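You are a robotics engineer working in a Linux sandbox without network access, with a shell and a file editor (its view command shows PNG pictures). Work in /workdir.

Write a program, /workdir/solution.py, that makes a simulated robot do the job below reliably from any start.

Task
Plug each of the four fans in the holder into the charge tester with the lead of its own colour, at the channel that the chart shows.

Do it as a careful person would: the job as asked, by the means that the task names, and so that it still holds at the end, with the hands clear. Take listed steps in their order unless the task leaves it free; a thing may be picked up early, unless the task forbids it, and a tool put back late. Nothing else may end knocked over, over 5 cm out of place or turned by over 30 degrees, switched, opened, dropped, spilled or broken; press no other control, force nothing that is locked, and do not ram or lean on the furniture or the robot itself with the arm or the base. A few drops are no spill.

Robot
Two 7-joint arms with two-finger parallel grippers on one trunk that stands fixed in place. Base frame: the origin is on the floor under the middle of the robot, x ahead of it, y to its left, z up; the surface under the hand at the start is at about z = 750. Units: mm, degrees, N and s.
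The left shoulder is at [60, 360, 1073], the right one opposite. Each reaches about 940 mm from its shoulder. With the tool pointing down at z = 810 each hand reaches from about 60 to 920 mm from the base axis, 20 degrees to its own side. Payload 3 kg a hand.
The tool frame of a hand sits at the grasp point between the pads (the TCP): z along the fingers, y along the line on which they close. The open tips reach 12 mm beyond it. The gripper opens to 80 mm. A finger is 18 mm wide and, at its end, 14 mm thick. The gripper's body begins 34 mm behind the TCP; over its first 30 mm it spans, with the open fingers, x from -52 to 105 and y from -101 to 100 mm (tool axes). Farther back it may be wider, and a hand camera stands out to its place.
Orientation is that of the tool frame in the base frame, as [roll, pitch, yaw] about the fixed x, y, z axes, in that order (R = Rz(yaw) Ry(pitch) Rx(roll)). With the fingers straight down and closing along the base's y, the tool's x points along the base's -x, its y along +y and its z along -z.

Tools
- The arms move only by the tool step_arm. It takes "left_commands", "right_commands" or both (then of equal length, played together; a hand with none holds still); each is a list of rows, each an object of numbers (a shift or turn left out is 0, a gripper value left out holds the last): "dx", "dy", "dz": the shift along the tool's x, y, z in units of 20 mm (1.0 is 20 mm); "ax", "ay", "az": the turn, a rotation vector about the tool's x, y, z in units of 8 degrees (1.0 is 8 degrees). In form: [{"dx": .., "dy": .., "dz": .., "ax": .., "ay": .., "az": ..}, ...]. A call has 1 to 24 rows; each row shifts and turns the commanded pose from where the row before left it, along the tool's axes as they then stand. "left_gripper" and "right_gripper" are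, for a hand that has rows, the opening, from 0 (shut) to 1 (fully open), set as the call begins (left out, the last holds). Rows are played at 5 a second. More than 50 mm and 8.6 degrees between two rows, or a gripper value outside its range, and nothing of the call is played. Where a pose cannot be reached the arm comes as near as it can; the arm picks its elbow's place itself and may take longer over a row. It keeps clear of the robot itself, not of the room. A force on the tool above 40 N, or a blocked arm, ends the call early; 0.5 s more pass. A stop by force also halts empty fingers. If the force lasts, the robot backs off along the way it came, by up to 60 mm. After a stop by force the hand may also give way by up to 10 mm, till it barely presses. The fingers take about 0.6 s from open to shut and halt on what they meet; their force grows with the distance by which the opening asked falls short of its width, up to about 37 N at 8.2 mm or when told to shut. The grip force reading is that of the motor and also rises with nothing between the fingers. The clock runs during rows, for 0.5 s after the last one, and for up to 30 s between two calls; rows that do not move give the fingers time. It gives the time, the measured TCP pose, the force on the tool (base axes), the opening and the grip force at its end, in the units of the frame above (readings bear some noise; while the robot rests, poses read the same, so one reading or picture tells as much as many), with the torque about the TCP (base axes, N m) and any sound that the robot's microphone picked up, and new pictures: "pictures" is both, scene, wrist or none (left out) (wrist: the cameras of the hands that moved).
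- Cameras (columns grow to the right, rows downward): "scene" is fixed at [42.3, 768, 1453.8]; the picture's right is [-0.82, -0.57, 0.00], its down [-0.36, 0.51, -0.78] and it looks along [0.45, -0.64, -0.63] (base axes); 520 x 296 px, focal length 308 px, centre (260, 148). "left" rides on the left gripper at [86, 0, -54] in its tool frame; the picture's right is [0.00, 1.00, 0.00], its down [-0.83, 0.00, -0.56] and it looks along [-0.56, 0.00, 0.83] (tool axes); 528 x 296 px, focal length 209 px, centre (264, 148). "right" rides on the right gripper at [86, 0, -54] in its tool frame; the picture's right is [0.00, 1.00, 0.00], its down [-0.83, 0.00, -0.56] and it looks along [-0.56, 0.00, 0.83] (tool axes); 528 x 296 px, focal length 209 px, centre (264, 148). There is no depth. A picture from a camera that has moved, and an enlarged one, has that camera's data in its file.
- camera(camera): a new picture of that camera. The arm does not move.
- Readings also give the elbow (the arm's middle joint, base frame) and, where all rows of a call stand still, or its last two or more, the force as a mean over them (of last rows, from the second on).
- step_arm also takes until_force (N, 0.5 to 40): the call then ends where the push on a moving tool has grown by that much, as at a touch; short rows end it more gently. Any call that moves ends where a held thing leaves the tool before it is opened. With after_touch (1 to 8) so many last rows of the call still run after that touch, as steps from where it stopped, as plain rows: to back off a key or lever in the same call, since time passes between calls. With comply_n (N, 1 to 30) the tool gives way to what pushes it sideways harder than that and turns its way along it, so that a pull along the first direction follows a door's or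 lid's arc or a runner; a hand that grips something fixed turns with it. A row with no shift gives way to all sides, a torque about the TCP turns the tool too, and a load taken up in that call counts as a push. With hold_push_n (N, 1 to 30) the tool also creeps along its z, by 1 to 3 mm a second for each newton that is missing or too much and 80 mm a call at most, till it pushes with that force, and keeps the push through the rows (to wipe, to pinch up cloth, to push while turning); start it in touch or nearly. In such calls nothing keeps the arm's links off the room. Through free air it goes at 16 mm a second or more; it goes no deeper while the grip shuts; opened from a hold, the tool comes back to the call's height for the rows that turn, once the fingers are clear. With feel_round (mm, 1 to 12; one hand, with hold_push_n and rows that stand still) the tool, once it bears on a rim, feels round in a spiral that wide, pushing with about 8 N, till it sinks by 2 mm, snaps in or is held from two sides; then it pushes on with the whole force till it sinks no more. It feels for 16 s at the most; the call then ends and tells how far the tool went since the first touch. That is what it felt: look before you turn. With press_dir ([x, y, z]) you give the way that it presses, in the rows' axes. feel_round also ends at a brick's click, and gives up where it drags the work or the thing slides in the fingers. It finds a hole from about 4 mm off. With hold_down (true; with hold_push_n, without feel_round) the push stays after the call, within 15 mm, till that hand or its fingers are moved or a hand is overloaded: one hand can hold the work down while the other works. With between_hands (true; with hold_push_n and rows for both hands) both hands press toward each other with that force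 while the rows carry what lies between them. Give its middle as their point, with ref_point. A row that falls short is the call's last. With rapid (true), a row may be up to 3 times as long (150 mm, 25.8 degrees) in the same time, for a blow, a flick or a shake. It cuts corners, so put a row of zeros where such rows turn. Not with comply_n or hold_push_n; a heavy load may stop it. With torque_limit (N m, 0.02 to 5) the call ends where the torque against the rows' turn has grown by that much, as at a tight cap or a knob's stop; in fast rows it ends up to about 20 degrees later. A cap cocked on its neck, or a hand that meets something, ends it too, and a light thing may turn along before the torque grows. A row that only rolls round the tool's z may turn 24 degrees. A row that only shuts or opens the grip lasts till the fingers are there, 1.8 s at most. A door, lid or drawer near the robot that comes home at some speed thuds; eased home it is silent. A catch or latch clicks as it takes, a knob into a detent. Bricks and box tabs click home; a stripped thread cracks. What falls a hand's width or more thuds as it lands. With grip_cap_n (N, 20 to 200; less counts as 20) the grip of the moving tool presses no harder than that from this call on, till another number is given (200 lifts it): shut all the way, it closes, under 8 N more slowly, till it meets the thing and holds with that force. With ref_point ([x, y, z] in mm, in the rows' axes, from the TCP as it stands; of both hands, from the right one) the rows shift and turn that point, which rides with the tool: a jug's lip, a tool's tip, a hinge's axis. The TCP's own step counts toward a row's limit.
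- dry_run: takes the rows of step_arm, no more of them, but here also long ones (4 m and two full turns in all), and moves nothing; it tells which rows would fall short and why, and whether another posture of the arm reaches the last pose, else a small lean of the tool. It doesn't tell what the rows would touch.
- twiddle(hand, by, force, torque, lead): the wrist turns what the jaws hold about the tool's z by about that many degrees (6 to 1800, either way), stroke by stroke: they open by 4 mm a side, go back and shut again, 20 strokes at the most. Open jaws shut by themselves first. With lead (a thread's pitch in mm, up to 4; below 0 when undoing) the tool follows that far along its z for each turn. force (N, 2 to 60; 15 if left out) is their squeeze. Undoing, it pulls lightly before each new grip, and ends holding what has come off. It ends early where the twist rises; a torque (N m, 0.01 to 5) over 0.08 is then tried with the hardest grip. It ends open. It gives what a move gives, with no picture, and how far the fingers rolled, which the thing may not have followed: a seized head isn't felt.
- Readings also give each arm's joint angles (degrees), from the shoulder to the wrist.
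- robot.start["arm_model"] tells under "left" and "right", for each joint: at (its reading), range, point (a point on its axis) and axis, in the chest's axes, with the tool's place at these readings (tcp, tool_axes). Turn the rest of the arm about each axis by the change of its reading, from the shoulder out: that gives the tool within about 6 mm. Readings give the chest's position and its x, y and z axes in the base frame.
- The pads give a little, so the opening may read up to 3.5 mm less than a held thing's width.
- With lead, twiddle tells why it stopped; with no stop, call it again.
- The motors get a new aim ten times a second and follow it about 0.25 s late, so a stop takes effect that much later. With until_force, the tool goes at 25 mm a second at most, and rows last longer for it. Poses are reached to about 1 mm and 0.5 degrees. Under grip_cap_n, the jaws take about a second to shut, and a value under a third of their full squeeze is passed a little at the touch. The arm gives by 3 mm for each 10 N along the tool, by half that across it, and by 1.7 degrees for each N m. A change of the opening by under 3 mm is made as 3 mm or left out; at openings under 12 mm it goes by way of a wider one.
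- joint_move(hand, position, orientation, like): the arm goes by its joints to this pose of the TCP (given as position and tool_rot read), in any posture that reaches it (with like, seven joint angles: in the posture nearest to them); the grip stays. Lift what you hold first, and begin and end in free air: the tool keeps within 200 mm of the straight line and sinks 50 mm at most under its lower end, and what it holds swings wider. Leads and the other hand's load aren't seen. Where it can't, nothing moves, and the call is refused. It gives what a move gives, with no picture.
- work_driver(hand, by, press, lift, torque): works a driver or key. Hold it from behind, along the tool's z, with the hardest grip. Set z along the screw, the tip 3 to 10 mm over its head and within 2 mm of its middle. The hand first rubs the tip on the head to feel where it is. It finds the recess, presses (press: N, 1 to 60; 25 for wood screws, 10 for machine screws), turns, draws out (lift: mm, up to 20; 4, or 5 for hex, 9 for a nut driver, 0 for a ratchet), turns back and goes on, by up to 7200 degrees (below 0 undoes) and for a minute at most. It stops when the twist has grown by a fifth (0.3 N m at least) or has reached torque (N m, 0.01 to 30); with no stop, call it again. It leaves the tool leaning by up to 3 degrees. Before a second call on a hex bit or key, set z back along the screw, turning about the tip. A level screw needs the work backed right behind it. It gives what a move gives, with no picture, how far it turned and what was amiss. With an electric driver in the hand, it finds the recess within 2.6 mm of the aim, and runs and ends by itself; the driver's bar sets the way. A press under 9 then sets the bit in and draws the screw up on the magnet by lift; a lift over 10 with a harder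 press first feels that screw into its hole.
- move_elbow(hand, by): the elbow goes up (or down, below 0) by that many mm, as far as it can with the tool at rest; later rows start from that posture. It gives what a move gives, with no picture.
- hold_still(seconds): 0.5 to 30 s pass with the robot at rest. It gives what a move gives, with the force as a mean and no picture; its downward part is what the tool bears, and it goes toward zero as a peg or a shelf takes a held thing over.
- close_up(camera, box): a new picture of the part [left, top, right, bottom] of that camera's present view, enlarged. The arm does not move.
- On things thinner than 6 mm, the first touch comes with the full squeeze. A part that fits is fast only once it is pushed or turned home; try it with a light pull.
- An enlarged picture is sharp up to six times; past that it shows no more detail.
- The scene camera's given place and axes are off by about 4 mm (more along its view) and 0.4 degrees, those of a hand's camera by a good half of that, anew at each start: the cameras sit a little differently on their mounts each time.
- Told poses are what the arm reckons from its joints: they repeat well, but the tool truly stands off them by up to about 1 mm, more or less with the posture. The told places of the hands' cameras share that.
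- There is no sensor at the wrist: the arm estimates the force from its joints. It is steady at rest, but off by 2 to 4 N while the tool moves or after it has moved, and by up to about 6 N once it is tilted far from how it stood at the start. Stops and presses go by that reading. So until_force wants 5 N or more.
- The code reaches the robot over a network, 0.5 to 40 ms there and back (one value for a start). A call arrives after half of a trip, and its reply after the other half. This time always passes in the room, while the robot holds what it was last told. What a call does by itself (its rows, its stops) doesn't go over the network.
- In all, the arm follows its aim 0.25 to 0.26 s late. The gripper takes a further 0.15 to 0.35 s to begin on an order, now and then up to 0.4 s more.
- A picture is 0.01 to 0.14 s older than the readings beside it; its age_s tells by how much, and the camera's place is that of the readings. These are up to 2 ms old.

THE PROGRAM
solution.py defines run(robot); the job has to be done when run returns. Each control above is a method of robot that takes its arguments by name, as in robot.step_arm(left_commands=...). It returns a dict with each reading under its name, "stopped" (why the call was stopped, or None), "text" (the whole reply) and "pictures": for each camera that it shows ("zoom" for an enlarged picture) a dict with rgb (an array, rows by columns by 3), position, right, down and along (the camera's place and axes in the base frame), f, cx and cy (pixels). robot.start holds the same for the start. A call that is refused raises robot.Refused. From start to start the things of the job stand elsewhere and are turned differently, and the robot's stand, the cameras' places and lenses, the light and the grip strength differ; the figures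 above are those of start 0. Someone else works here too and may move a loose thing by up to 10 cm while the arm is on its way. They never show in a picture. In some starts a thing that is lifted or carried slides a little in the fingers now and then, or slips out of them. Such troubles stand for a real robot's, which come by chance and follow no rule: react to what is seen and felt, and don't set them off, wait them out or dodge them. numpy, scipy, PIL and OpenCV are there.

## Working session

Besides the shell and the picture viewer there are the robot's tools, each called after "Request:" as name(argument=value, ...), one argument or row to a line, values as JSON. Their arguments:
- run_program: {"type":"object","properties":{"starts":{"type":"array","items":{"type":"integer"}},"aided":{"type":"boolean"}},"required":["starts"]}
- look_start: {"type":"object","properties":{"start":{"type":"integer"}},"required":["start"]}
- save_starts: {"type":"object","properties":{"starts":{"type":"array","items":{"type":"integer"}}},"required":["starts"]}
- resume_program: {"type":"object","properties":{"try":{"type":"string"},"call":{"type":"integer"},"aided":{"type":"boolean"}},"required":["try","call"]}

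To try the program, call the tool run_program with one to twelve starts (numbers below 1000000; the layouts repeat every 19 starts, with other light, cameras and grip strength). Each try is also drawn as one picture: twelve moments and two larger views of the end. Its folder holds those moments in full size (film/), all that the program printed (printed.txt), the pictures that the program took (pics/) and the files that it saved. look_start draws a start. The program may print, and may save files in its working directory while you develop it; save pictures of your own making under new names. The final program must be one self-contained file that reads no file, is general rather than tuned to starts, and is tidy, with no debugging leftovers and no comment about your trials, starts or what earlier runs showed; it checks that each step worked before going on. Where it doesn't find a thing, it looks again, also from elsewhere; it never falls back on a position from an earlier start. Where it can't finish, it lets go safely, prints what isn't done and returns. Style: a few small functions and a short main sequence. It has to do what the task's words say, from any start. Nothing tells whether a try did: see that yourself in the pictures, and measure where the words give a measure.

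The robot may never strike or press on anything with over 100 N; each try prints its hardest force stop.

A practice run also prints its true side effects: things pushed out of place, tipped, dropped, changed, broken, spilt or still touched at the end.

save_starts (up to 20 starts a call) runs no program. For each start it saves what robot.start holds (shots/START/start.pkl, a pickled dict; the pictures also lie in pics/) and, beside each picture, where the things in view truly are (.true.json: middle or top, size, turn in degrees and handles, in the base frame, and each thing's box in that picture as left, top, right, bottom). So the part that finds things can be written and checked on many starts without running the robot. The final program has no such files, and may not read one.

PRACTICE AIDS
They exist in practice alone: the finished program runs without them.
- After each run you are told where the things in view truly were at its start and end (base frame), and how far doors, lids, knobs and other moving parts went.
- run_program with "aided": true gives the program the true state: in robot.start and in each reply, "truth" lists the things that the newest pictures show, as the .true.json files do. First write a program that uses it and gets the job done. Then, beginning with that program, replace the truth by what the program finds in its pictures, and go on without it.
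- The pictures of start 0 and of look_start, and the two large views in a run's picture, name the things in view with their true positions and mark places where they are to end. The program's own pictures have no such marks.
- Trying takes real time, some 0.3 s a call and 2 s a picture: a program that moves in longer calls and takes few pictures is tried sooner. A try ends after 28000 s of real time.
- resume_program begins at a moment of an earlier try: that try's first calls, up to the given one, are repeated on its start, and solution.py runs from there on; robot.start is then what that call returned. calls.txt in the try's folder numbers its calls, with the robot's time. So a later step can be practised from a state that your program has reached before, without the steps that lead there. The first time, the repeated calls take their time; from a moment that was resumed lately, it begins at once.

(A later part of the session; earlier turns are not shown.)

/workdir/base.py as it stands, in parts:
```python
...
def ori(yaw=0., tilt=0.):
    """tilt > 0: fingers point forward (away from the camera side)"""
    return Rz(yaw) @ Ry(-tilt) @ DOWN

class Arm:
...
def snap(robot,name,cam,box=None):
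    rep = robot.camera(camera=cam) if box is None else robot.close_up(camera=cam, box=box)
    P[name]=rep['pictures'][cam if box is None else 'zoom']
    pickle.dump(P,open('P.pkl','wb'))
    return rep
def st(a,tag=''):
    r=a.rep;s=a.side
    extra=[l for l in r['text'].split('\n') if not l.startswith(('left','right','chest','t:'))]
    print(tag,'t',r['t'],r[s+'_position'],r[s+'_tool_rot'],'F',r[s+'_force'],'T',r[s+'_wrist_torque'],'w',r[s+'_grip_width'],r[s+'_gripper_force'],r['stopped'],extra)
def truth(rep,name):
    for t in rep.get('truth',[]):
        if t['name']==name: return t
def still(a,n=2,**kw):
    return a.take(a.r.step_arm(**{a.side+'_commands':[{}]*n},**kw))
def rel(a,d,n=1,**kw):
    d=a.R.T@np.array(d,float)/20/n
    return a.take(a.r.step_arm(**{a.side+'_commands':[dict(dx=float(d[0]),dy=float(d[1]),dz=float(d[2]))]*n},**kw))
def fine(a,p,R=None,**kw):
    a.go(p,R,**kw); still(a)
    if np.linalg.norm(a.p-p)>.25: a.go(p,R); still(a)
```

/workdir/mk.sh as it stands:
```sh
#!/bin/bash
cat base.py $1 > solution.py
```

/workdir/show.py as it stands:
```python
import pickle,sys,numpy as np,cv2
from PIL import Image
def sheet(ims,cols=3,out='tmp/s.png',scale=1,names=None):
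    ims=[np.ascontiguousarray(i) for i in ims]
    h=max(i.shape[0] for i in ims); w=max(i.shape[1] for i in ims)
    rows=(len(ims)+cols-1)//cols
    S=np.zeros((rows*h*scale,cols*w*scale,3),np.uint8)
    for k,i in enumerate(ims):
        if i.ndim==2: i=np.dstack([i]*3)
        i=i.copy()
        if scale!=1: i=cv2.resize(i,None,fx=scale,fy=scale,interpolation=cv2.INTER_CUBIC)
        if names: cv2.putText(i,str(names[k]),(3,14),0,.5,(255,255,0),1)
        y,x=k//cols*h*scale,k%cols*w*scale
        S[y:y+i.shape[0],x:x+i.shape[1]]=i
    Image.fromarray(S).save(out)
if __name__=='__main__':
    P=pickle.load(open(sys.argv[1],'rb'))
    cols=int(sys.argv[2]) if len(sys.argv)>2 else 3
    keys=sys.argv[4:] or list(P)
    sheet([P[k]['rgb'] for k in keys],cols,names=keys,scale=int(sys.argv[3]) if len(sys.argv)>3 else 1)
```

Request:
run_program(
  starts=[0],
  aided=true,
)

```text
start 0: the program ran to its end; ended at 18 s after 20 calls; force stops 1, the hardest at 40 N; side effects: ct black lead b is still touched; picture: runs/006_start0/film.png
truly, at the start (base frame, mm): white lead middle [447.0, 53.0, 753.0]; small white plug middle [405.0, 312.0, 754.0], turned 8.0 degrees; wide white plug middle [495.0, -208.0, 754.0], turned -170.0 degrees; pink lead middle [401.0, 237.0, 753.0]; small pink plug middle [394.0, 496.0, 754.0], turned -2.0 degrees; wide pink plug middle [391.0, -25.0, 755.0], turned 171.0 degrees; purple lead middle [449.0, 110.0, 752.0]; small purple plug middle [459.0, 374.0, 754.0], turned -2.0 degrees; wide purple plug middle [438.0, -157.0, 754.0], turned 178.0 degrees; black lead middle [381.0, 115.0, 752.0]; small black plug middle [372.0, 376.0, 754.0], turned 3.0 degrees; wide black plug middle [384.0, -150.0, 754.0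], turned -178.0 degrees; white test fan middle [598.0, 390.0, 804.0], turned -180.0 degrees; pink test fan middle [598.0, 314.0, 804.0], turned -180.0 degrees; purple test fan middle [598.0, 238.0, 804.0], turned -180.0 degrees; black test fan middle [598.0, 162.0, 804.0], turned -180.0 degrees
truly, at the end (base frame, mm): white lead middle [447.0, 53.0, 753.0]; small white plug middle [405.0, 312.0, 754.0], turned 8.0 degrees; wide white plug middle [495.0, -208.0, 754.0], turned -170.0 degrees; pink lead middle [401.0, 237.0, 753.0]; small pink plug middle [394.0, 496.0, 754.0], turned -2.0 degrees; wide pink plug middle [391.0, -26.0, 754.0], turned 170.0 degrees; purple lead middle [449.0, 110.0, 752.0]; small purple plug middle [459.0, 374.0, 754.0], turned -2.0 degrees; wide purple plug middle [438.0, -157.0, 754.0], turned 178.0 degrees; black lead middle [375.0, 117.0, 765.0]; small black plug middle [372.0, 376.0, 754.0], turned 4.0 degrees; wide black plug middle [446.0, -75.0, 818.0], turned -91.0 degrees; black test fan middle [598.0, 162.0, 804.0], turned -180.0 degrees; white test fan middle [598.0, 390.0, 804.0], turned -180.0 degrees; purple test fan middle [598.0, 238.0, 804.0], turned -180.0 degrees; pink test fan middle [598.0, 314.0, 804.0], turned -180.0 degrees
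ft_grip_width', 'left_gripper_force', 'left_joint angles', 'left_elbow', 'right_position', 'right_tool_rot', 'right_force', 'right_wrist_torque', 'right_grip_width', 'right_gripper_force', 'right_joint angles', 'right_elbow', 'chest position', 'chest axes', 'truth', 'pictures', 'arm_model'] <class 'list'>
 t 3.3 [390.1, -150.3, 899.9] [-179.9, 7.9, 92.0] F [-0.6, 0.8, -0.2] T [-0.08, -0.04, 0.15] w 31.6 0.0 None []
 t 5.7 [383.6, -143.5, 785.0] [-180.0, 7.8, 92.1] F [-0.4, 0.8, 1.2] T [-0.1, -0.1, 0.11] w 31.6 0.0 None []
touch t 7.3 [383.6, -144.1, 763.5] [-180.0, 7.9, 92.1] F [0.5, 0.7, -1.1] T [-0.05, 0.03, 0.05] w 31.6 0.1 stopped in row 6 (right hand): the force on the tool passed its limit at 40 N (the readings are from after the stop); the commanded pose is now the measured one ['stops so far: 1, the hardest at 40 N', 'stopped in row 6 (right hand): the force on the tool passed its limit at 40 N (the readings are from after the stop); the commanded pose is now the measured one']
 t 8.2 [383.5, -144.1, 763.7] [-180.0, 7.9, 92.1] F [0.4, 0.7, -1.0] T [-0.03, 0.02, 0.05] w 31.6 0.0 None ['stops so far: 1, the hardest at 40 N']
 t 9.2 [383.5, -144.0, 763.7] [180.0, 7.8, 92.1] F [0.4, 0.7, -1.0] T [-0.03, 0.01, 0.05] w 31.6 0.1 None ['stops so far: 1, the hardest at 40 N']
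 t 9.9 [383.3, -143.9, 764.7] [180.0, 7.8, 92.1] F [-0.2, 0.6, -0.7] T [-0.05, -0.08, 0.1] w 31.6 0.0 None ['stops so far: 1, the hardest at 40 N']
 t 10.8 [383.3, -144.0, 764.6] [-180.0, 7.9, 92.1] F [-0.2, 0.5, -0.7] T [-0.05, -0.07, 0.11] w 31.6 0.1 None ['stops so far: 1, the hardest at 40 N']
 t 11.5 [383.6, -144.0, 765.6] [180.0, 7.8, 92.1] F [-0.1, 0.3, -1.1] T [-0.04, -0.07, 0.04] w 31.6 0.1 None ['stops so far: 1, the hardest at 40 N']
 t 12.4 [383.6, -144.1, 765.6] [-180.0, 7.9, 92.1] F [-0.2, 0.3, -1.1] T [-0.03, -0.08, 0.02] w 31.6 0.1 None ['stops so far: 1, the hardest at 40 N']
grip t 14.4 [383.6, -144.1, 765.5] [-180.0, 7.8, 92.1] F [-0.2, 0.3, -1.1] T [-0.01, -0.09, 0.07] w 15.2 36.8 None ['stops so far: 1, the hardest at 40 N']
 t 15.5 [384.2, -143.5, 826.0] [-179.9, 7.9, 92.1] F [-1.6, 0.2, -1.2] T [-0.08, -0.21, -0.01] w 15.2 37.1 None ['stops so far: 1, the hardest at 40 N']
 t 18.3 [439.9, -75.5, 829.4] [179.8, 8.1, 179.7] F [-1.4, -0.1, -0.2] T [0.03, -0.17, 0.09] w 15.2 37.0 None ['stops so far: 1, the hardest at 40 N']
{'name': 'wide black plug', 'centre': [446.0, -75.0, 818.0], 'size': [16.0, 9.0, 37.0], 'yaw': -91.0, 'tilt': 91, 'foot_top_z': [813.0, 823.0]}
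```

```bash
cd /workdir; python3 show.py runs/006_start0/P.pkl
```

```text
(no output)
```

View /workdir/tmp/s.png

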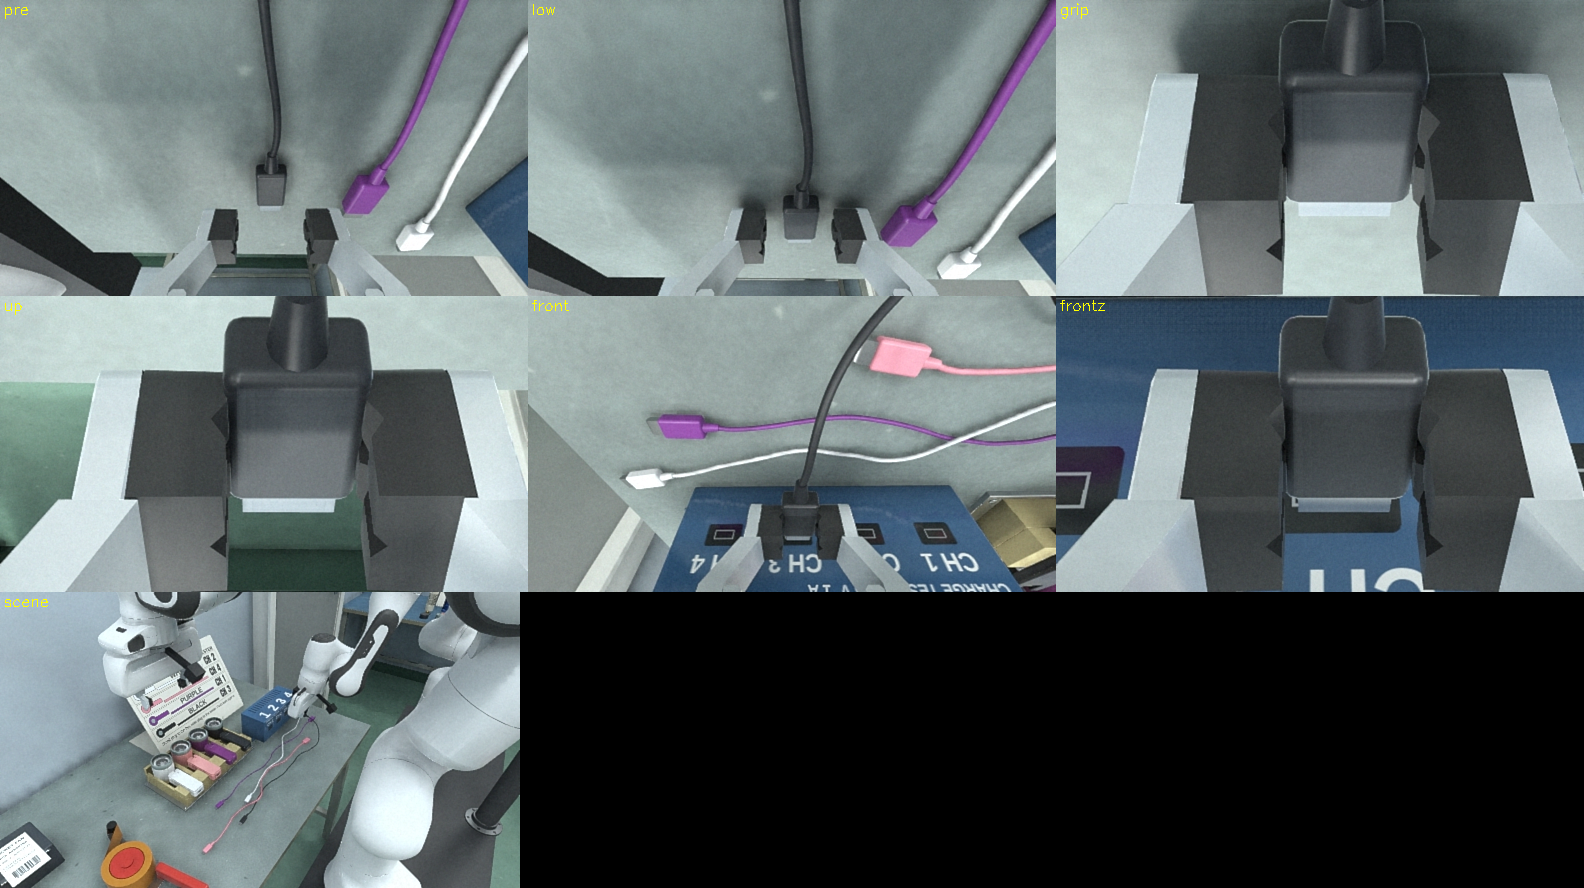

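```bash
cd /workdir; tail -3 runs/006_start0/calls.txt; cat > e4.py <<'E'
def run(robot):
    L, R = Arm(robot,'left'), Arm(robot,'right')
    O=ori(0,8)
    # tip is 6.5+18.5=25 ahead of the TCP
    x0=507.6-25-5
    for i,(dy,dz) in enumerate([(0,0),(0,1.5),(0,-1.5),(1.5,0),(-1.5,0)]):
        fine(R,np.array([x0,-74.7+dy,806.8+dz]),O); st(R,f'--- {dy} {dz}')
        snap(robot,f'a{i}','right',[220,200,308,250])
        for k in range(9):
            rel(R,[2,0,0],2); st(R)
            if R.rep['right_force'][0]<-22 or R.rep['stopped']: break
        snap(robot,f'b{i}','right',[220,200,308,250])
        print(truth(R.rep,'wide black plug'))
        for k in range(4):
            rel(R,[-4,0,0],2); st(R,'back')
E
./mk.sh e4.py
```

```text
18 18.3 s camera
19 18.4 s close_up
20 18.4 s camera
```

Request:
resume_program(
  try="006_start0",
  call=20,
  aided=true,
)

```text
start 0: the program ran to its end; ended at 90 s after 89 calls; force stops 1, the hardest at 40 N; side effects: ct black lead b is still touched; picture: runs/007_start0/film.png
truly, at the start (base frame, mm): white lead middle [447.0, 53.0, 753.0]; small white plug middle [405.0, 312.0, 754.0], turned 8.0 degrees; wide white plug middle [495.0, -208.0, 754.0], turned -170.0 degrees; pink lead middle [401.0, 237.0, 753.0]; small pink plug middle [394.0, 496.0, 754.0], turned -2.0 degrees; wide pink plug middle [391.0, -25.0, 755.0], turned 171.0 degrees; purple lead middle [449.0, 110.0, 752.0]; small purple plug middle [459.0, 374.0, 754.0], turned -2.0 degrees; wide purple plug middle [438.0, -157.0, 754.0], turned 178.0 degrees; black lead middle [381.0, 115.0, 752.0]; small black plug middle [372.0, 376.0, 754.0], turned 3.0 degrees; wide black plug middle [384.0, -150.0, 754.0], turned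 -178.0 degrees; white test fan middle [598.0, 390.0, 804.0], turned -180.0 degrees; pink test fan middle [598.0, 314.0, 804.0], turned -180.0 degrees; purple test fan middle [598.0, 238.0, 804.0], turned -180.0 degrees; black test fan middle [598.0, 162.0, 804.0], turned -180.0 degrees
truly, at the end (base frame, mm): white lead middle [447.0, 53.0, 753.0]; small white plug middle [405.0, 312.0, 754.0], turned 8.0 degrees; wide white plug middle [495.0, -208.0, 754.0], turned -170.0 degrees; pink lead middle [401.0, 237.0, 753.0]; small pink plug middle [394.0, 496.0, 754.0], turned -2.0 degrees; wide pink plug middle [391.0, -26.0, 754.0], turned 170.0 degrees; purple lead middle [449.0, 110.0, 752.0]; small purple plug middle [459.0, 374.0, 754.0], turned -2.0 degrees; wide purple plug middle [438.0, -157.0, 754.0], turned 178.0 degrees; black lead middle [388.0, 116.0, 759.0]; small black plug middle [372.0, 376.0, 754.0], turned 4.0 degrees; wide black plug middle [486.0, -76.0, 797.0], turned -90.0 degrees; black test fan middle [598.0, 162.0, 804.0], turned -180.0 degrees; purple test fan middle [598.0, 238.0, 804.0], turned -180.0 degrees; white test fan middle [598.0, 390.0, 804.0], turned -180.0 degrees; pink test fan middle [598.0, 314.0, 804.0], turned -180.0 degrees
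14.8 36.9 None ['stops so far: 1, the hardest at 40 N']
back t 75.9 [477.1, -72.6, 807.0] [180.0, 8.0, 179.8] F [-0.5, -0.9, -1.4] T [0.17, -0.17, 0.06] w 14.8 37.2 None ['stops so far: 1, the hardest at 40 N']
--- -1.5 0 t 77.5 [477.7, -76.3, 806.8] [180.0, 8.0, 179.8] F [-0.9, 0.4, -1.1] T [-0.01, -0.13, -0.01] w 14.8 37.1 None ['stops so far: 1, the hardest at 40 N']
 t 78.5 [479.8, -76.6, 807.1] [180.0, 7.9, 179.8] F [-1.9, 0.0, -1.0] T [-0.04, -0.3, 0.07] w 14.8 36.8 None ['stops so far: 1, the hardest at 40 N']
 t 79.4 [481.8, -76.4, 806.9] [180.0, 8.0, 179.8] F [-2.5, -0.1, -1.1] T [-0.08, -0.34, 0.06] w 14.8 37.4 None ['stops so far: 1, the hardest at 40 N']
 t 80.3 [484.2, -76.8, 807.4] [180.0, 8.0, 179.8] F [-2.1, -0.9, -0.9] T [0.02, -0.35, 0.1] w 14.8 37.1 None ['stops so far: 1, the hardest at 40 N']
 t 81.2 [485.6, -76.6, 807.5] [180.0, 7.9, 179.8] F [-2.5, 0.0, -1.1] T [-0.02, -0.27, 0.13] w 14.8 37.0 None ['stops so far: 1, the hardest at 40 N']
 t 82.2 [486.9, -76.3, 807.2] [180.0, 7.9, 179.8] F [-5.1, -0.4, -0.6] T [0.02, -0.32, 0.15] w 14.8 37.6 None ['stops so far: 1, the hardest at 40 N']
 t 83.1 [487.3, -76.7, 807.4] [-179.9, 7.8, 179.8] F [-8.0, -2.1, 0.7] T [-0.08, -0.33, 0.11] w 14.8 36.5 None ['stops so far: 1, the hardest at 40 N']
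 t 84.0 [489.1, -76.7, 807.1] [-179.9, 7.7, 179.7] F [-11.7, -2.9, 2.1] T [-0.05, -0.4, 0.01] w 14.8 37.2 None ['stops so far: 1, the hardest at 40 N']
 t 84.9 [489.7, -77.0, 807.4] [-179.9, 7.6, 179.8] F [-14.3, -2.9, 2.5] T [-0.07, -0.33, 0.07] w 14.8 36.9 None ['stops so far: 1, the hardest at 40 N']
 t 85.8 [490.4, -76.9, 807.4] [-179.9, 7.5, 179.8] F [-17.4, -2.2, 3.2] T [-0.12, -0.28, 0.11] w 14.8 36.6 None ['stops so far: 1, the hardest at 40 N']
{'name': 'wide black plug', 'centre': [497.0, -77.0, 796.0], 'size': [16.0, 9.0, 37.0], 'yaw': -90.0, 'tilt': 91, 'foot_top_z': [792.0, 801.0]}
back t 86.8 [490.4, -77.0, 807.4] [-179.9, 7.6, 179.8] F [-7.5, -0.4, -1.8] T [-0.11, -0.26, 0.14] w 14.8 37.5 None ['stops so far: 1, the hardest at 40 N']
back t 87.7 [488.6, -76.8, 807.4] [180.0, 7.9, 179.7] F [-0.4, -0.6, -3.8] T [0.09, -0.18, 0.12] w 14.8 36.8 None ['stops so far: 1, the hardest at 40 N']
back t 88.6 [483.9, -76.2, 808.4] [180.0, 8.0, 179.8] F [-0.9, 0.4, -0.5] T [0.07, -0.29, 0.03] w 14.8 37.6 None ['stops so far: 1, the hardest at 40 N']
back t 89.5 [480.3, -76.2, 808.0] [180.0, 8.0, 179.8] F [-1.4, 0.5, 0.3] T [0.06, -0.27, 0.04] w 14.8 37.0 None ['stops so far: 1, the hardest at 40 N']
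```

```bash
cd /workdir; sed "s/\['stops so far[^]]*\]//" runs/007_start0/printed.txt | cut -c1-150; python3 show.py runs/007_start0/P.pkl
```

```text
--- 0 0 t 21.7 [477.6, -74.3, 806.9] [-179.9, 7.8, -179.8] F [-2.2, 1.1, -2.2] T [-0.18, -0.35, 0.09] w 15.2 37.1 None 
 t 22.6 [479.4, -75.0, 806.9] [-179.9, 7.8, -179.8] F [-1.7, 1.0, -1.8] T [-0.17, -0.28, 0.03] w 15.2 37.0 None 
 t 23.5 [481.6, -75.2, 806.8] [-179.9, 7.8, -179.8] F [-2.5, 1.0, -1.5] T [-0.11, -0.31, 0.06] w 15.2 36.6 None 
 t 24.4 [483.5, -75.2, 807.1] [-179.9, 7.8, -179.8] F [-3.1, 0.8, -1.1] T [-0.12, -0.3, 0.02] w 15.2 37.0 None 
 t 25.4 [485.4, -74.9, 807.1] [-179.9, 7.7, -179.8] F [-3.6, 0.6, -0.3] T [-0.07, -0.29, -0.02] w 15.2 37.2 None 
 t 26.3 [485.5, -74.7, 807.0] [-179.8, 7.5, -179.8] F [-9.5, -0.7, 1.3] T [-0.07, -0.27, -0.06] w 14.8 37.0 None 
 t 27.2 [485.6, -74.8, 807.0] [-179.8, 7.3, -179.6] F [-16.4, -0.8, 3.1] T [-0.08, -0.23, 0.0] w 14.8 37.0 None 
 t 28.1 [485.6, -74.9, 806.9] [-179.8, 7.2, -179.5] F [-20.3, -0.5, 3.9] T [-0.08, -0.23, 0.01] w 14.8 36.8 None 
 t 29.0 [485.7, -75.0, 806.9] [-179.7, 7.0, -179.5] F [-26.7, -2.0, 6.0] T [-0.09, -0.19, 0.02] w 14.8 36.9 None 
{'name': 'wide black plug', 'centre': [492.0, -75.0, 796.0], 'size': [16.0, 9.0, 37.0], 'yaw': -90.0, 'tilt': 90, 'foot_top_z': [791.0, 800.0]}
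back t 30.0 [485.6, -74.9, 806.8] [-179.8, 7.3, -179.6] F [-16.4, -0.5, 2.7] T [-0.09, -0.22, 0.0] w 14.8 36.9 None 
back t 30.9 [485.5, -74.4, 807.2] [-179.9, 7.8, -179.8] F [-3.9, 0.7, 0.1] T [-0.04, -0.35, -0.01] w 14.8 37.4 None 
back t 31.8 [481.3, -74.6, 807.0] [-179.9, 7.8, -179.8] F [0.2, 1.2, -0.4] T [-0.02, 0.01, 0.01] w 14.8 36.6 None 
back t 32.8 [477.7, -74.7, 807.1] [-179.9, 7.8, -179.9] F [0.4, 1.8, -0.5] T [-0.14, -0.02, -0.01] w 14.8 36.8 None 
--- 0 1.5 t 36.0 [477.7, -75.2, 808.2] [179.8, 8.2, -179.9] F [0.0, 0.8, -1.1] T [-0.06, 0.0, 0.04] w 14.8 36.9 None 
 t 37.0 [479.2, -74.9, 808.1] [179.8, 8.2, -179.9] F [-0.6, 1.2, -0.2] T [-0.19, -0.02, -0.03] w 14.8 36.9 None 
 t 37.9 [481.2, -74.6, 808.4] [179.8, 8.2, -179.9] F [-1.8, 1.4, -0.8] T [-0.21, -0.21, -0.01] w 14.8 36.6 None 
 t 38.8 [483.2, -74.6, 808.6] [179.8, 8.2, -179.9] F [-2.6, 1.3, -0.6] T [-0.22, -0.36, 0.02] w 14.8 37.1 None 
 t 39.7 [485.3, -74.8, 808.6] [179.8, 8.2, -179.9] F [-3.2, 1.3, 0.1] T [-0.21, -0.38, 0.01] w 14.8 37.1 None 
 t 40.7 [485.4, -74.5, 808.7] [179.9, 7.9, -179.8] F [-8.9, -0.6, 0.0] T [-0.2, -0.2, 0.03] w 14.8 36.8 None 
 t 41.6 [485.4, -74.3, 808.7] [-179.6, 7.9, -180.0] F [-14.2, 0.6, 2.5] T [-0.15, -0.28, 0.12] w 14.8 37.4 None 
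 t 42.5 [485.5, -74.4, 808.8] [-179.8, 7.5, -179.6] F [-19.8, -0.4, 3.7] T [-0.14, -0.19, 0.04] w 14.8 36.1 None 
 t 43.4 [485.5, -74.4, 808.8] [-179.7, 7.4, -179.6] F [-26.5, -1.5, 6.3] T [-0.16, -0.17, 0.06] w 14.8 36.9 None 
{'name': 'wide black plug', 'centre': [492.0, -74.0, 798.0], 'size': [16.0, 9.0, 37.0], 'yaw': -90.0, 'tilt': 90, 'foot_top_z': [793.0, 802.0]}
back t 44.4 [485.5, -74.4, 808.7] [-179.7, 7.6, -179.7] F [-12.7, 0.5, 1.0] T [-0.14, -0.19, 0.03] w 14.8 36.9 None 
back t 45.3 [485.3, -74.7, 809.8] [-179.9, 8.1, -180.0] F [-3.6, 1.1, 0.1] T [-0.2, -0.31, -0.04] w 14.8 36.8 None 
back t 46.2 [480.7, -74.3, 809.6] [-179.9, 8.1, -180.0] F [-0.8, 1.2, 0.7] T [-0.08, -0.1, -0.01] w 14.8 36.2 None 
back t 47.1 [477.6, -74.5, 809.7] [-179.9, 8.1, -180.0] F [0.1, 1.4, 0.5] T [-0.05, -0.11, -0.04] w 14.8 36.5 None 
--- 0 -1.5 t 50.4 [477.3, -74.5, 804.9] [-179.9, 8.1, -180.0] F [-1.0, 1.5, 1.4] T [-0.08, -0.07, 0.07] w 14.8 37.1 None 
 t 51.4 [479.4, -74.5, 805.0] [-179.9, 8.1, -180.0] F [-2.0, 1.6, 0.0] T [-0.17, -0.29, 0.11] w 14.8 36.9 None 
 t 52.3 [481.7, -75.0, 805.5] [-179.9, 8.1, -180.0] F [-1.2, 2.6, -0.1] T [-0.38, -0.19, 0.0] w 14.8 36.7 None 
 t 53.2 [483.6, -74.9, 805.8] [-179.9, 8.1, -180.0] F [-2.2, 2.5, 0.8] T [-0.36, -0.3, -0.01] w 14.8 36.9 None 
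 t 54.1 [485.4, -74.7, 805.4] [-179.9, 8.1, -180.0] F [-2.9, 1.1, 0.6] T [-0.24, -0.22, 0.0] w 14.8 37.7 None 
 t 55.1 [485.5, -74.6, 805.3] [-179.8, 7.9, -179.9] F [-8.7, 0.2, 1.9] T [-0.27, -0.19, 0.01] w 14.8 36.9 None 
 t 56.0 [485.6, -74.7, 805.4] [-179.8, 7.8, -179.7] F [-13.7, 1.2, 3.2] T [-0.23, -0.16, 0.04] w 14.8 36.8 None 
 t 56.9 [485.6, -74.7, 805.4] [-179.7, 7.6, -179.6] F [-19.5, -0.1, 5.0] T [-0.22, -0.13, 0.05] w 14.8 36.5 None 
 t 57.8 [485.7, -74.6, 805.5] [-179.8, 7.2, -179.8] F [-25.6, -1.4, 6.7] T [-0.24, -0.15, 0.05] w 14.8 37.3 None 
{'name': 'wide black plug', 'centre': [492.0, -74.0, 795.0], 'size': [16.0, 9.0, 37.0], 'yaw': -90.0, 'tilt': 90, 'foot_top_z': [790.0, 799.0]}
back t 58.8 [485.6, -74.6, 805.3] [-179.9, 7.5, -179.9] F [-15.5, 0.1, 3.8] T [-0.25, -0.17, 0.01] w 14.8 37.0 None 
back t 59.7 [485.4, -75.1, 806.1] [-180.0, 8.0, 179.8] F [-3.0, 1.3, 0.4] T [-0.18, -0.23, 0.06] w 14.8 36.9 None 
back t 60.6 [481.6, -74.6, 805.9] [-180.0, 8.0, 179.8] F [-0.3, 0.2, -0.3] T [0.06, -0.1, 0.09] w 14.8 36.7 None 
back t 61.5 [477.6, -74.9, 806.0] [-180.0, 8.0, 179.8] F [0.4, 0.6, -1.1] T [0.04, -0.12, 0.0] w 14.8 37.1 None 
--- 1.5 0 t 64.8 [477.0, -72.7, 807.0] [-180.0, 8.0, 179.8] F [0.9, 0.2, -1.0] T [-0.04, -0.06, 0.01] w 14.8 37.3 None 
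 t 65.8 [479.2, -72.4, 806.8] [-180.0, 8.0, 179.8] F [-1.1, 0.0, -0.2] T [-0.07, -0.25, 0.02] w 14.8 37.0 None 
 t 66.7 [481.4, -72.5, 806.7] [-180.0, 8.0, 179.8] F [-1.7, 0.3, -0.5] T [-0.14, -0.31, 0.0] w 14.8 37.4 None 
 t 67.6 [483.7, -72.7, 806.9] [-180.0, 8.0, 179.8] F [-2.4, 0.2, -0.2] T [-0.13, -0.38, 0.08] w 14.8 37.4 None 
 t 68.5 [485.6, -73.0, 806.9] [-180.0, 7.9, 179.8] F [-3.7, -0.7, -0.4] T [-0.01, -0.26, 0.15] w 14.8 37.1 None 
 t 69.5 [485.6, -73.0, 806.9] [-179.9, 7.8, 179.8] F [-9.2, -1.9, 1.1] T [-0.02, -0.23, 0.12] w 14.8 36.9 None 
 t 70.4 [485.7, -73.0, 806.9] [-179.9, 7.6, 179.9] F [-12.7, -1.7, 1.9] T [-0.02, -0.2, 0.15] w 14.8 37.1 None 
 t 71.3 [485.7, -72.9, 806.9] [-179.8, 7.4, -180.0] F [-18.7, -3.2, 3.8] T [-0.06, -0.17, 0.15] w 14.8 36.5 None 
 t 72.2 [485.8, -72.9, 806.9] [-179.8, 7.2, -179.9] F [-25.9, -3.2, 5.4] T [-0.01, -0.15, 0.16] w 14.8 37.0 None 
{'name': 'wide black plug', 'centre': [492.0, -73.0, 796.0], 'size': [16.0, 9.0, 37.0], 'yaw': -90.0, 'tilt': 90, 'foot_top_z': [791.0, 800.0]}
back t 73.1 [485.7, -72.8, 806.8] [-179.8, 7.4, 179.9] F [-13.9, -3.0, 1.0] T [-0.02, -0.18, 0.1] w 14.8 36.8 None 
back t 74.1 [485.4, -72.8, 807.7] [180.0, 8.0, 179.8] F [-3.0, -0.9, 0.1] T [0.09, -0.27, 0.1] w 14.8 36.9 None 
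back t 75.0 [481.8, -72.4, 806.8] [180.0, 8.0, 179.8] F [-0.7, -1.2, -1.6] T [0.21, -0.17, 0.14] w 14.8 36.9 None 
back t 75.9 [477.1, -72.6, 807.0] [180.0, 8.0, 179.8] F [-0.5, -0.9, -1.4] T [0.17, -0.17, 0.06] w 14.8 37.2 None 
--- -1.5 0 t 77.5 [477.7, -76.3, 806.8] [180.0, 8.0, 179.8] F [-0.9, 0.4, -1.1] T [-0.01, -0.13, -0.01] w 14.8 37.1 None 
 t 78.5 [479.8, -76.6, 807.1] [180.0, 7.9, 179.8] F [-1.9, 0.0, -1.0] T [-0.04, -0.3, 0.07] w 14.8 36.8 None 
 t 79.4 [481.8, -76.4, 806.9] [180.0, 8.0, 179.8] F [-2.5, -0.1, -1.1] T [-0.08, -0.34, 0.06] w 14.8 37.4 None 
 t 80.3 [484.2, -76.8, 807.4] [180.0, 8.0, 179.8] F [-2.1, -0.9, -0.9] T [0.02, -0.35, 0.1] w 14.8 37.1 None 
 t 81.2 [485.6, -76.6, 807.5] [180.0, 7.9, 179.8] F [-2.5, 0.0, -1.1] T [-0.02, -0.27, 0.13] w 14.8 37.0 None 
 t 82.2 [486.9, -76.3, 807.2] [180.0, 7.9, 179.8] F [-5.1, -0.4, -0.6] T [0.02, -0.32, 0.15] w 14.8 37.6 None 
 t 83.1 [487.3, -76.7, 807.4] [-179.9, 7.8, 179.8] F [-8.0, -2.1, 0.7] T [-0.08, -0.33, 0.11] w 14.8 36.5 None 
 t 84.0 [489.1, -76.7, 807.1] [-179.9, 7.7, 179.7] F [-11.7, -2.9, 2.1] T [-0.05, -0.4, 0.01] w 14.8 37.2 None 
 t 84.9 [489.7, -77.0, 807.4] [-179.9, 7.6, 179.8] F [-14.3, -2.9, 2.5] T [-0.07, -0.33, 0.07] w 14.8 36.9 None 
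 t 85.8 [490.4, -76.9, 807.4] [-179.9, 7.5, 179.8] F [-17.4, -2.2, 3.2] T [-0.12, -0.28, 0.11] w 14.8 36.6 None 
{'name': 'wide black plug', 'centre': [497.0, -77.0, 796.0], 'size': [16.0, 9.0, 37.0], 'yaw': -90.0, 'tilt': 91, 'foot_top_z': [792.0, 801.0]}
back t 86.8 [490.4, -77.0, 807.4] [-179.9, 7.6, 179.8] F [-7.5, -0.4, -1.8] T [-0.11, -0.26, 0.14] w 14.8 37.5 None 
back t 87.7 [488.6, -76.8, 807.4] [180.0, 7.9, 179.7] F [-0.4, -0.6, -3.8] T [0.09, -0.18, 0.12] w 14.8 36.8 None 
back t 88.6 [483.9, -76.2, 808.4] [180.0, 8.0, 179.8] F [-0.9, 0.4, -0.5] T [0.07, -0.29, 0.03] w 14.8 37.6 None 
back t 89.5 [480.3, -76.2, 808.0] [180.0, 8.0, 179.8] F [-1.4, 0.5, 0.3] T [0.06, -0.27, 0.04] w 14.8 37.0 None 
```

View /workdir/tmp/s.png

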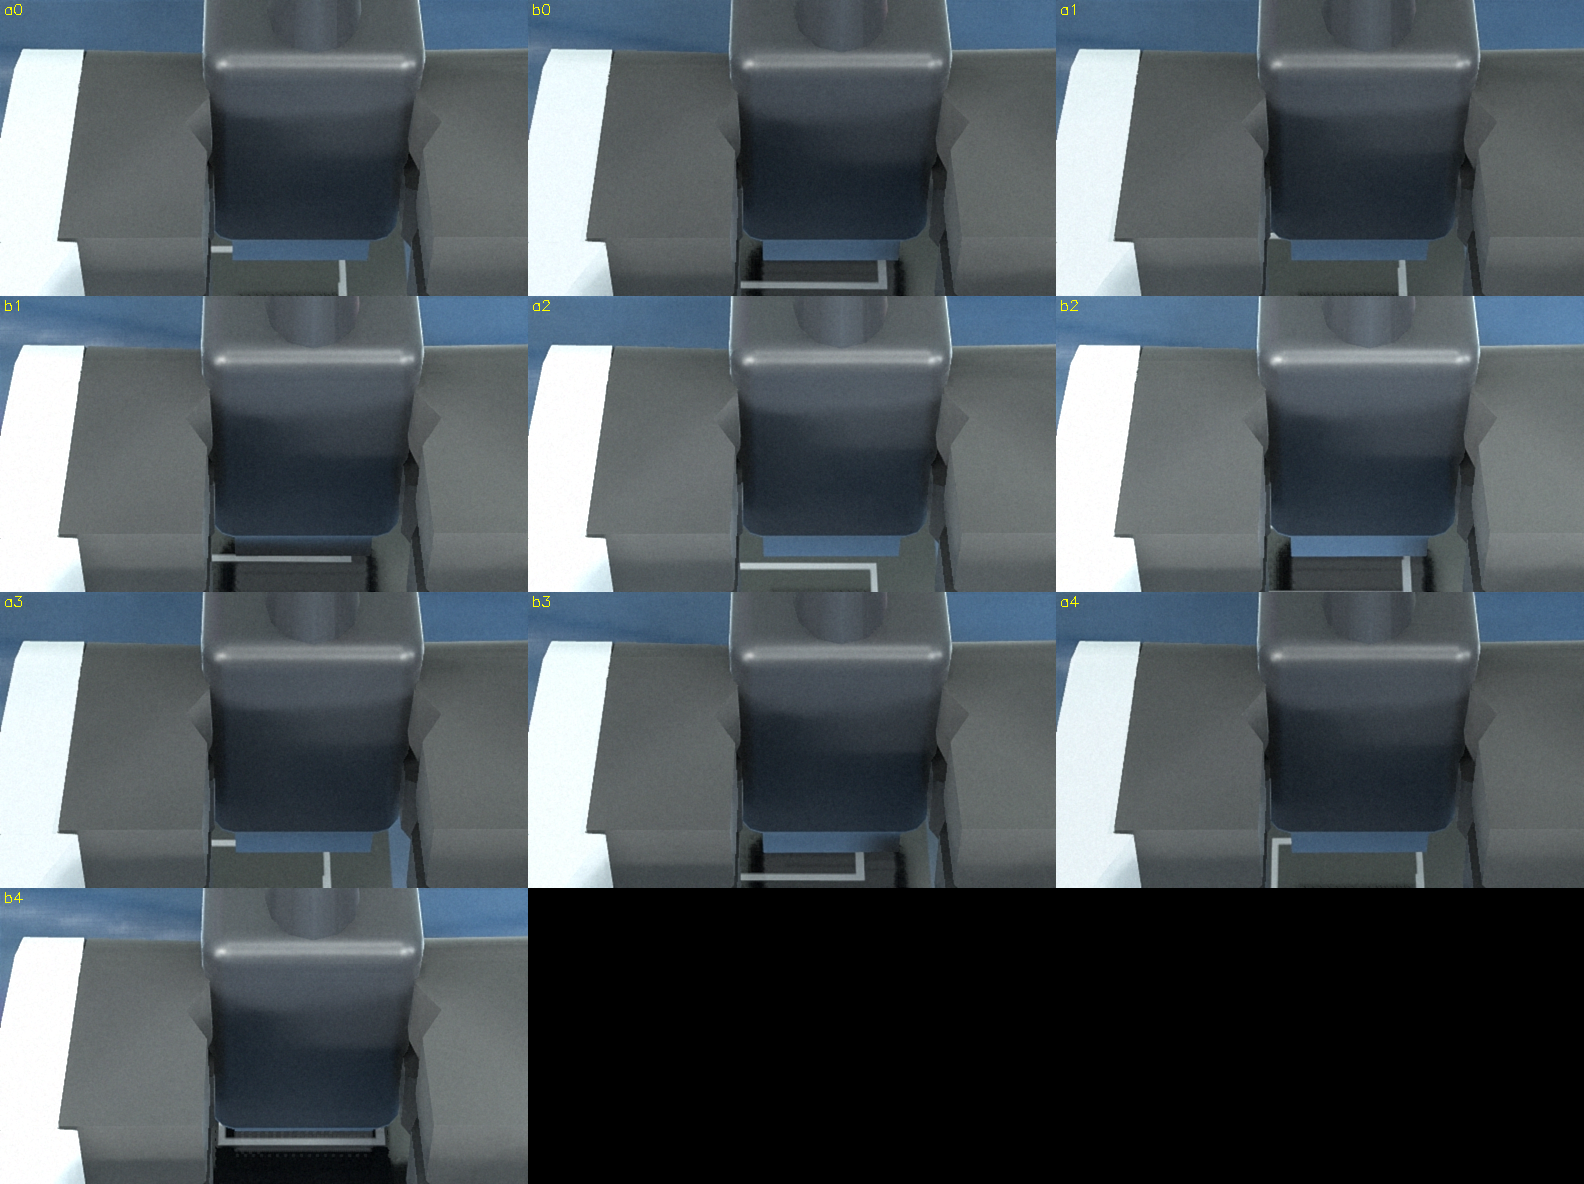

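```bash
cd /workdir; sed -i "s/if not l.startswith(('left','right','chest','t:'))/if not l.startswith(('left','right','chest','t:','stops so'))/" base.py; cat > e4.py <<'E'
def run(robot):
    L, R = Arm(robot,'left'), Arm(robot,'right')
    O=ori(0,8)
    x0=482
    for i,(dy,dz) in enumerate([(0,0)]):
        fine(R,np.array([x0,-77+dy,806.8+dz]),O); st(R,f'--- {dy} {dz}')
        snap(robot,f'a{i}','right',[220,200,308,250])
        for k in range(14):
            rel(R,[2,0,0],2); st(R)
            if R.rep['right_force'][0]<-32 or R.rep['stopped']: break
        snap(robot,f'b{i}','right',[220,200,308,250])
        print(truth(R.rep,'wide black plug'))
        for k in range(14):
            rel(R,[-2,0,0],2); st(R,'back')
    pd=[float(v) for v in O.T@np.array([1,0,0.])]
    for i,(dy,dz) in enumerate([(1.5,1),(-1,-2)]):
        fine(R,np.array([484,-77+dy,806.8+dz]),O); st(R,f'--- {dy} {dz}')
        still(R,3,hold_push_n=25,feel_round=4,press_dir=pd); st(R,'feel')
        snap(robot,f'c{i}','right',[220,200,308,250])
        print(truth(R.rep,'wide black plug'))
        for k in range(7):
            rel(R,[-3,0,0],2); st(R,'back')
E
./mk.sh e4.py
```

```text
(no output)
```

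Request:
resume_program(
  try="006_start0",
  call=20,
  aided=true,
)

```text
start 0: the program ran to its end; ended at 70 s after 54 calls; force stops 0; side effects: ct black lead b is still touched; picture: runs/008_start0/film.png
truly, at the start (base frame, mm): white lead middle [447.0, 53.0, 753.0]; small white plug middle [405.0, 312.0, 754.0], turned 8.0 degrees; wide white plug middle [495.0, -208.0, 754.0], turned -170.0 degrees; pink lead middle [401.0, 237.0, 753.0]; small pink plug middle [394.0, 496.0, 754.0], turned -2.0 degrees; wide pink plug middle [391.0, -25.0, 755.0], turned 171.0 degrees; purple lead middle [449.0, 110.0, 752.0]; small purple plug middle [459.0, 374.0, 754.0], turned -2.0 degrees; wide purple plug middle [438.0, -157.0, 754.0], turned 178.0 degrees; black lead middle [381.0, 115.0, 752.0]; small black plug middle [372.0, 376.0, 754.0], turned 3.0 degrees; wide black plug middle [384.0, -150.0, 754.0], turned -178.0 degrees; white test fan middle [598.0, 390.0, 804.0], turned -180.0 degrees; pink test fan middle [598.0, 314.0, 804.0], turned -180.0 degrees; purple test fan middle [598.0, 238.0, 804.0], turned -180.0 degrees; black test fan middle [598.0, 162.0, 804.0], turned -180.0 degrees
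truly, at the end (base frame, mm): white lead middle [447.0, 53.0, 753.0]; small white plug middle [405.0, 312.0, 754.0], turned 8.0 degrees; wide white plug middle [495.0, -208.0, 754.0], turned -170.0 degrees; pink lead middle [401.0, 237.0, 753.0]; small pink plug middle [394.0, 496.0, 754.0], turned -2.0 degrees; wide pink plug middle [391.0, -26.0, 754.0], turned 170.0 degrees; purple lead middle [449.0, 110.0, 752.0]; small purple plug middle [459.0, 374.0, 754.0], turned -2.0 degrees; wide purple plug middle [438.0, -157.0, 754.0], turned 178.0 degrees; black lead middle [386.0, 116.0, 759.0]; small black plug middle [372.0, 376.0, 754.0], turned 4.0 degrees; wide black plug middle [480.0, -77.0, 797.0], turned -90.0 degrees; black test fan middle [598.0, 162.0, 804.0], turned -180.0 degrees; purple test fan middle [598.0, 238.0, 804.0], turned -180.0 degrees; white test fan middle [598.0, 390.0, 804.0], turned -180.0 degrees; pink test fan middle [598.0, 314.0, 804.0], turned -180.0 degrees
ck plug', 'centre': [501.0, -77.0, 797.0], 'size': [16.0, 9.0, 37.0], 'yaw': -90.0, 'tilt': 89, 'foot_top_z': [792.0, 802.0]}
back t 51.5 [494.7, -77.0, 808.0] [-179.7, 5.7, -179.8] F [4.1, 2.7, -2.4] T [-0.14, -0.27, 0.03] w 14.8 37.0 None []
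back t 52.4 [492.2, -77.3, 808.4] [-179.6, 5.8, -179.9] F [8.0, 1.8, -2.3] T [-0.25, -0.05, 0.06] w 14.8 36.9 None []
back t 53.3 [486.4, -76.7, 808.3] [-179.6, 5.5, -179.8] F [-0.8, 2.9, 0.8] T [-0.17, -0.05, 0.09] w 14.8 36.7 None ['heard: pop']
back t 54.2 [483.4, -77.5, 808.1] [-179.6, 5.5, -179.8] F [0.7, 0.8, 0.8] T [-0.01, -0.01, 0.02] w 14.8 36.5 None []
back t 55.1 [480.4, -76.8, 807.1] [-179.6, 5.5, -179.8] F [-0.4, 0.5, -0.6] T [0.02, -0.06, 0.03] w 14.8 37.0 None []
back t 56.0 [477.4, -77.2, 807.0] [-179.6, 5.5, -179.8] F [-0.1, 1.1, -0.3] T [0.04, -0.08, 0.01] w 14.8 37.0 None []
back t 57.0 [473.9, -77.2, 808.0] [-179.6, 5.5, -179.8] F [0.5, 0.3, -0.4] T [0.16, 0.02, 0.03] w 14.8 37.1 None []
--- -1 -2 t 60.2 [483.7, -77.6, 805.0] [179.8, 8.2, -179.9] F [-1.3, -0.9, -0.4] T [0.05, -0.33, 0.0] w 14.8 36.9 None []
feel t 63.8 [494.8, -77.2, 807.2] [-179.9, 5.9, -179.9] F [-3.0, 0.2, -1.2] T [-0.01, -0.25, 0.03] w 14.8 36.8 stopped in row 3 (right hand): it sank and bears again, or is held from two sides; the commanded pose is now the measured one ['the right tool went since the first touch: [8.7, 0.2, 1.6]', 'heard: snap', 'stopped in row 3 (right hand): it sank and bears again, or is held from two sides; the commanded pose is now the measured one']
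{'name': 'wide black plug', 'centre': [501.0, -77.0, 796.0], 'size': [16.0, 9.0, 37.0], 'yaw': -90.0, 'tilt': 91, 'foot_top_z': [791.0, 801.0]}
back t 64.7 [494.7, -77.2, 807.2] [-180.0, 6.1, -179.9] F [3.7, 1.7, -3.6] T [0.0, -0.26, 0.05] w 14.8 37.0 None []
back t 65.6 [492.6, -77.2, 807.0] [-180.0, 6.2, 179.9] F [7.1, 0.8, -4.5] T [0.0, -0.23, 0.03] w 14.8 37.4 None []
back t 66.5 [486.1, -77.1, 807.0] [-179.9, 5.9, -179.9] F [-0.8, 0.3, -2.4] T [0.04, -0.08, 0.05] w 14.8 36.9 None ['heard: pop']
back t 67.5 [483.7, -77.3, 807.2] [-179.9, 5.9, -179.9] F [-0.4, 0.3, -2.0] T [0.07, -0.14, 0.05] w 14.8 37.0 None []
back t 68.4 [480.2, -77.2, 807.0] [-179.9, 5.9, -179.9] F [0.0, -0.6, -1.0] T [0.22, 0.0, 0.08] w 14.8 37.4 None []
back t 69.3 [477.3, -77.1, 807.1] [-179.8, 5.9, -179.9] F [0.1, -0.6, -1.7] T [0.19, -0.1, 0.06] w 14.8 36.5 None []
back t 70.2 [474.2, -77.3, 807.4] [-179.9, 5.9, -179.9] F [0.3, 1.0, -2.3] T [0.03, 0.01, -0.02] w 14.8 36.3 None []
```

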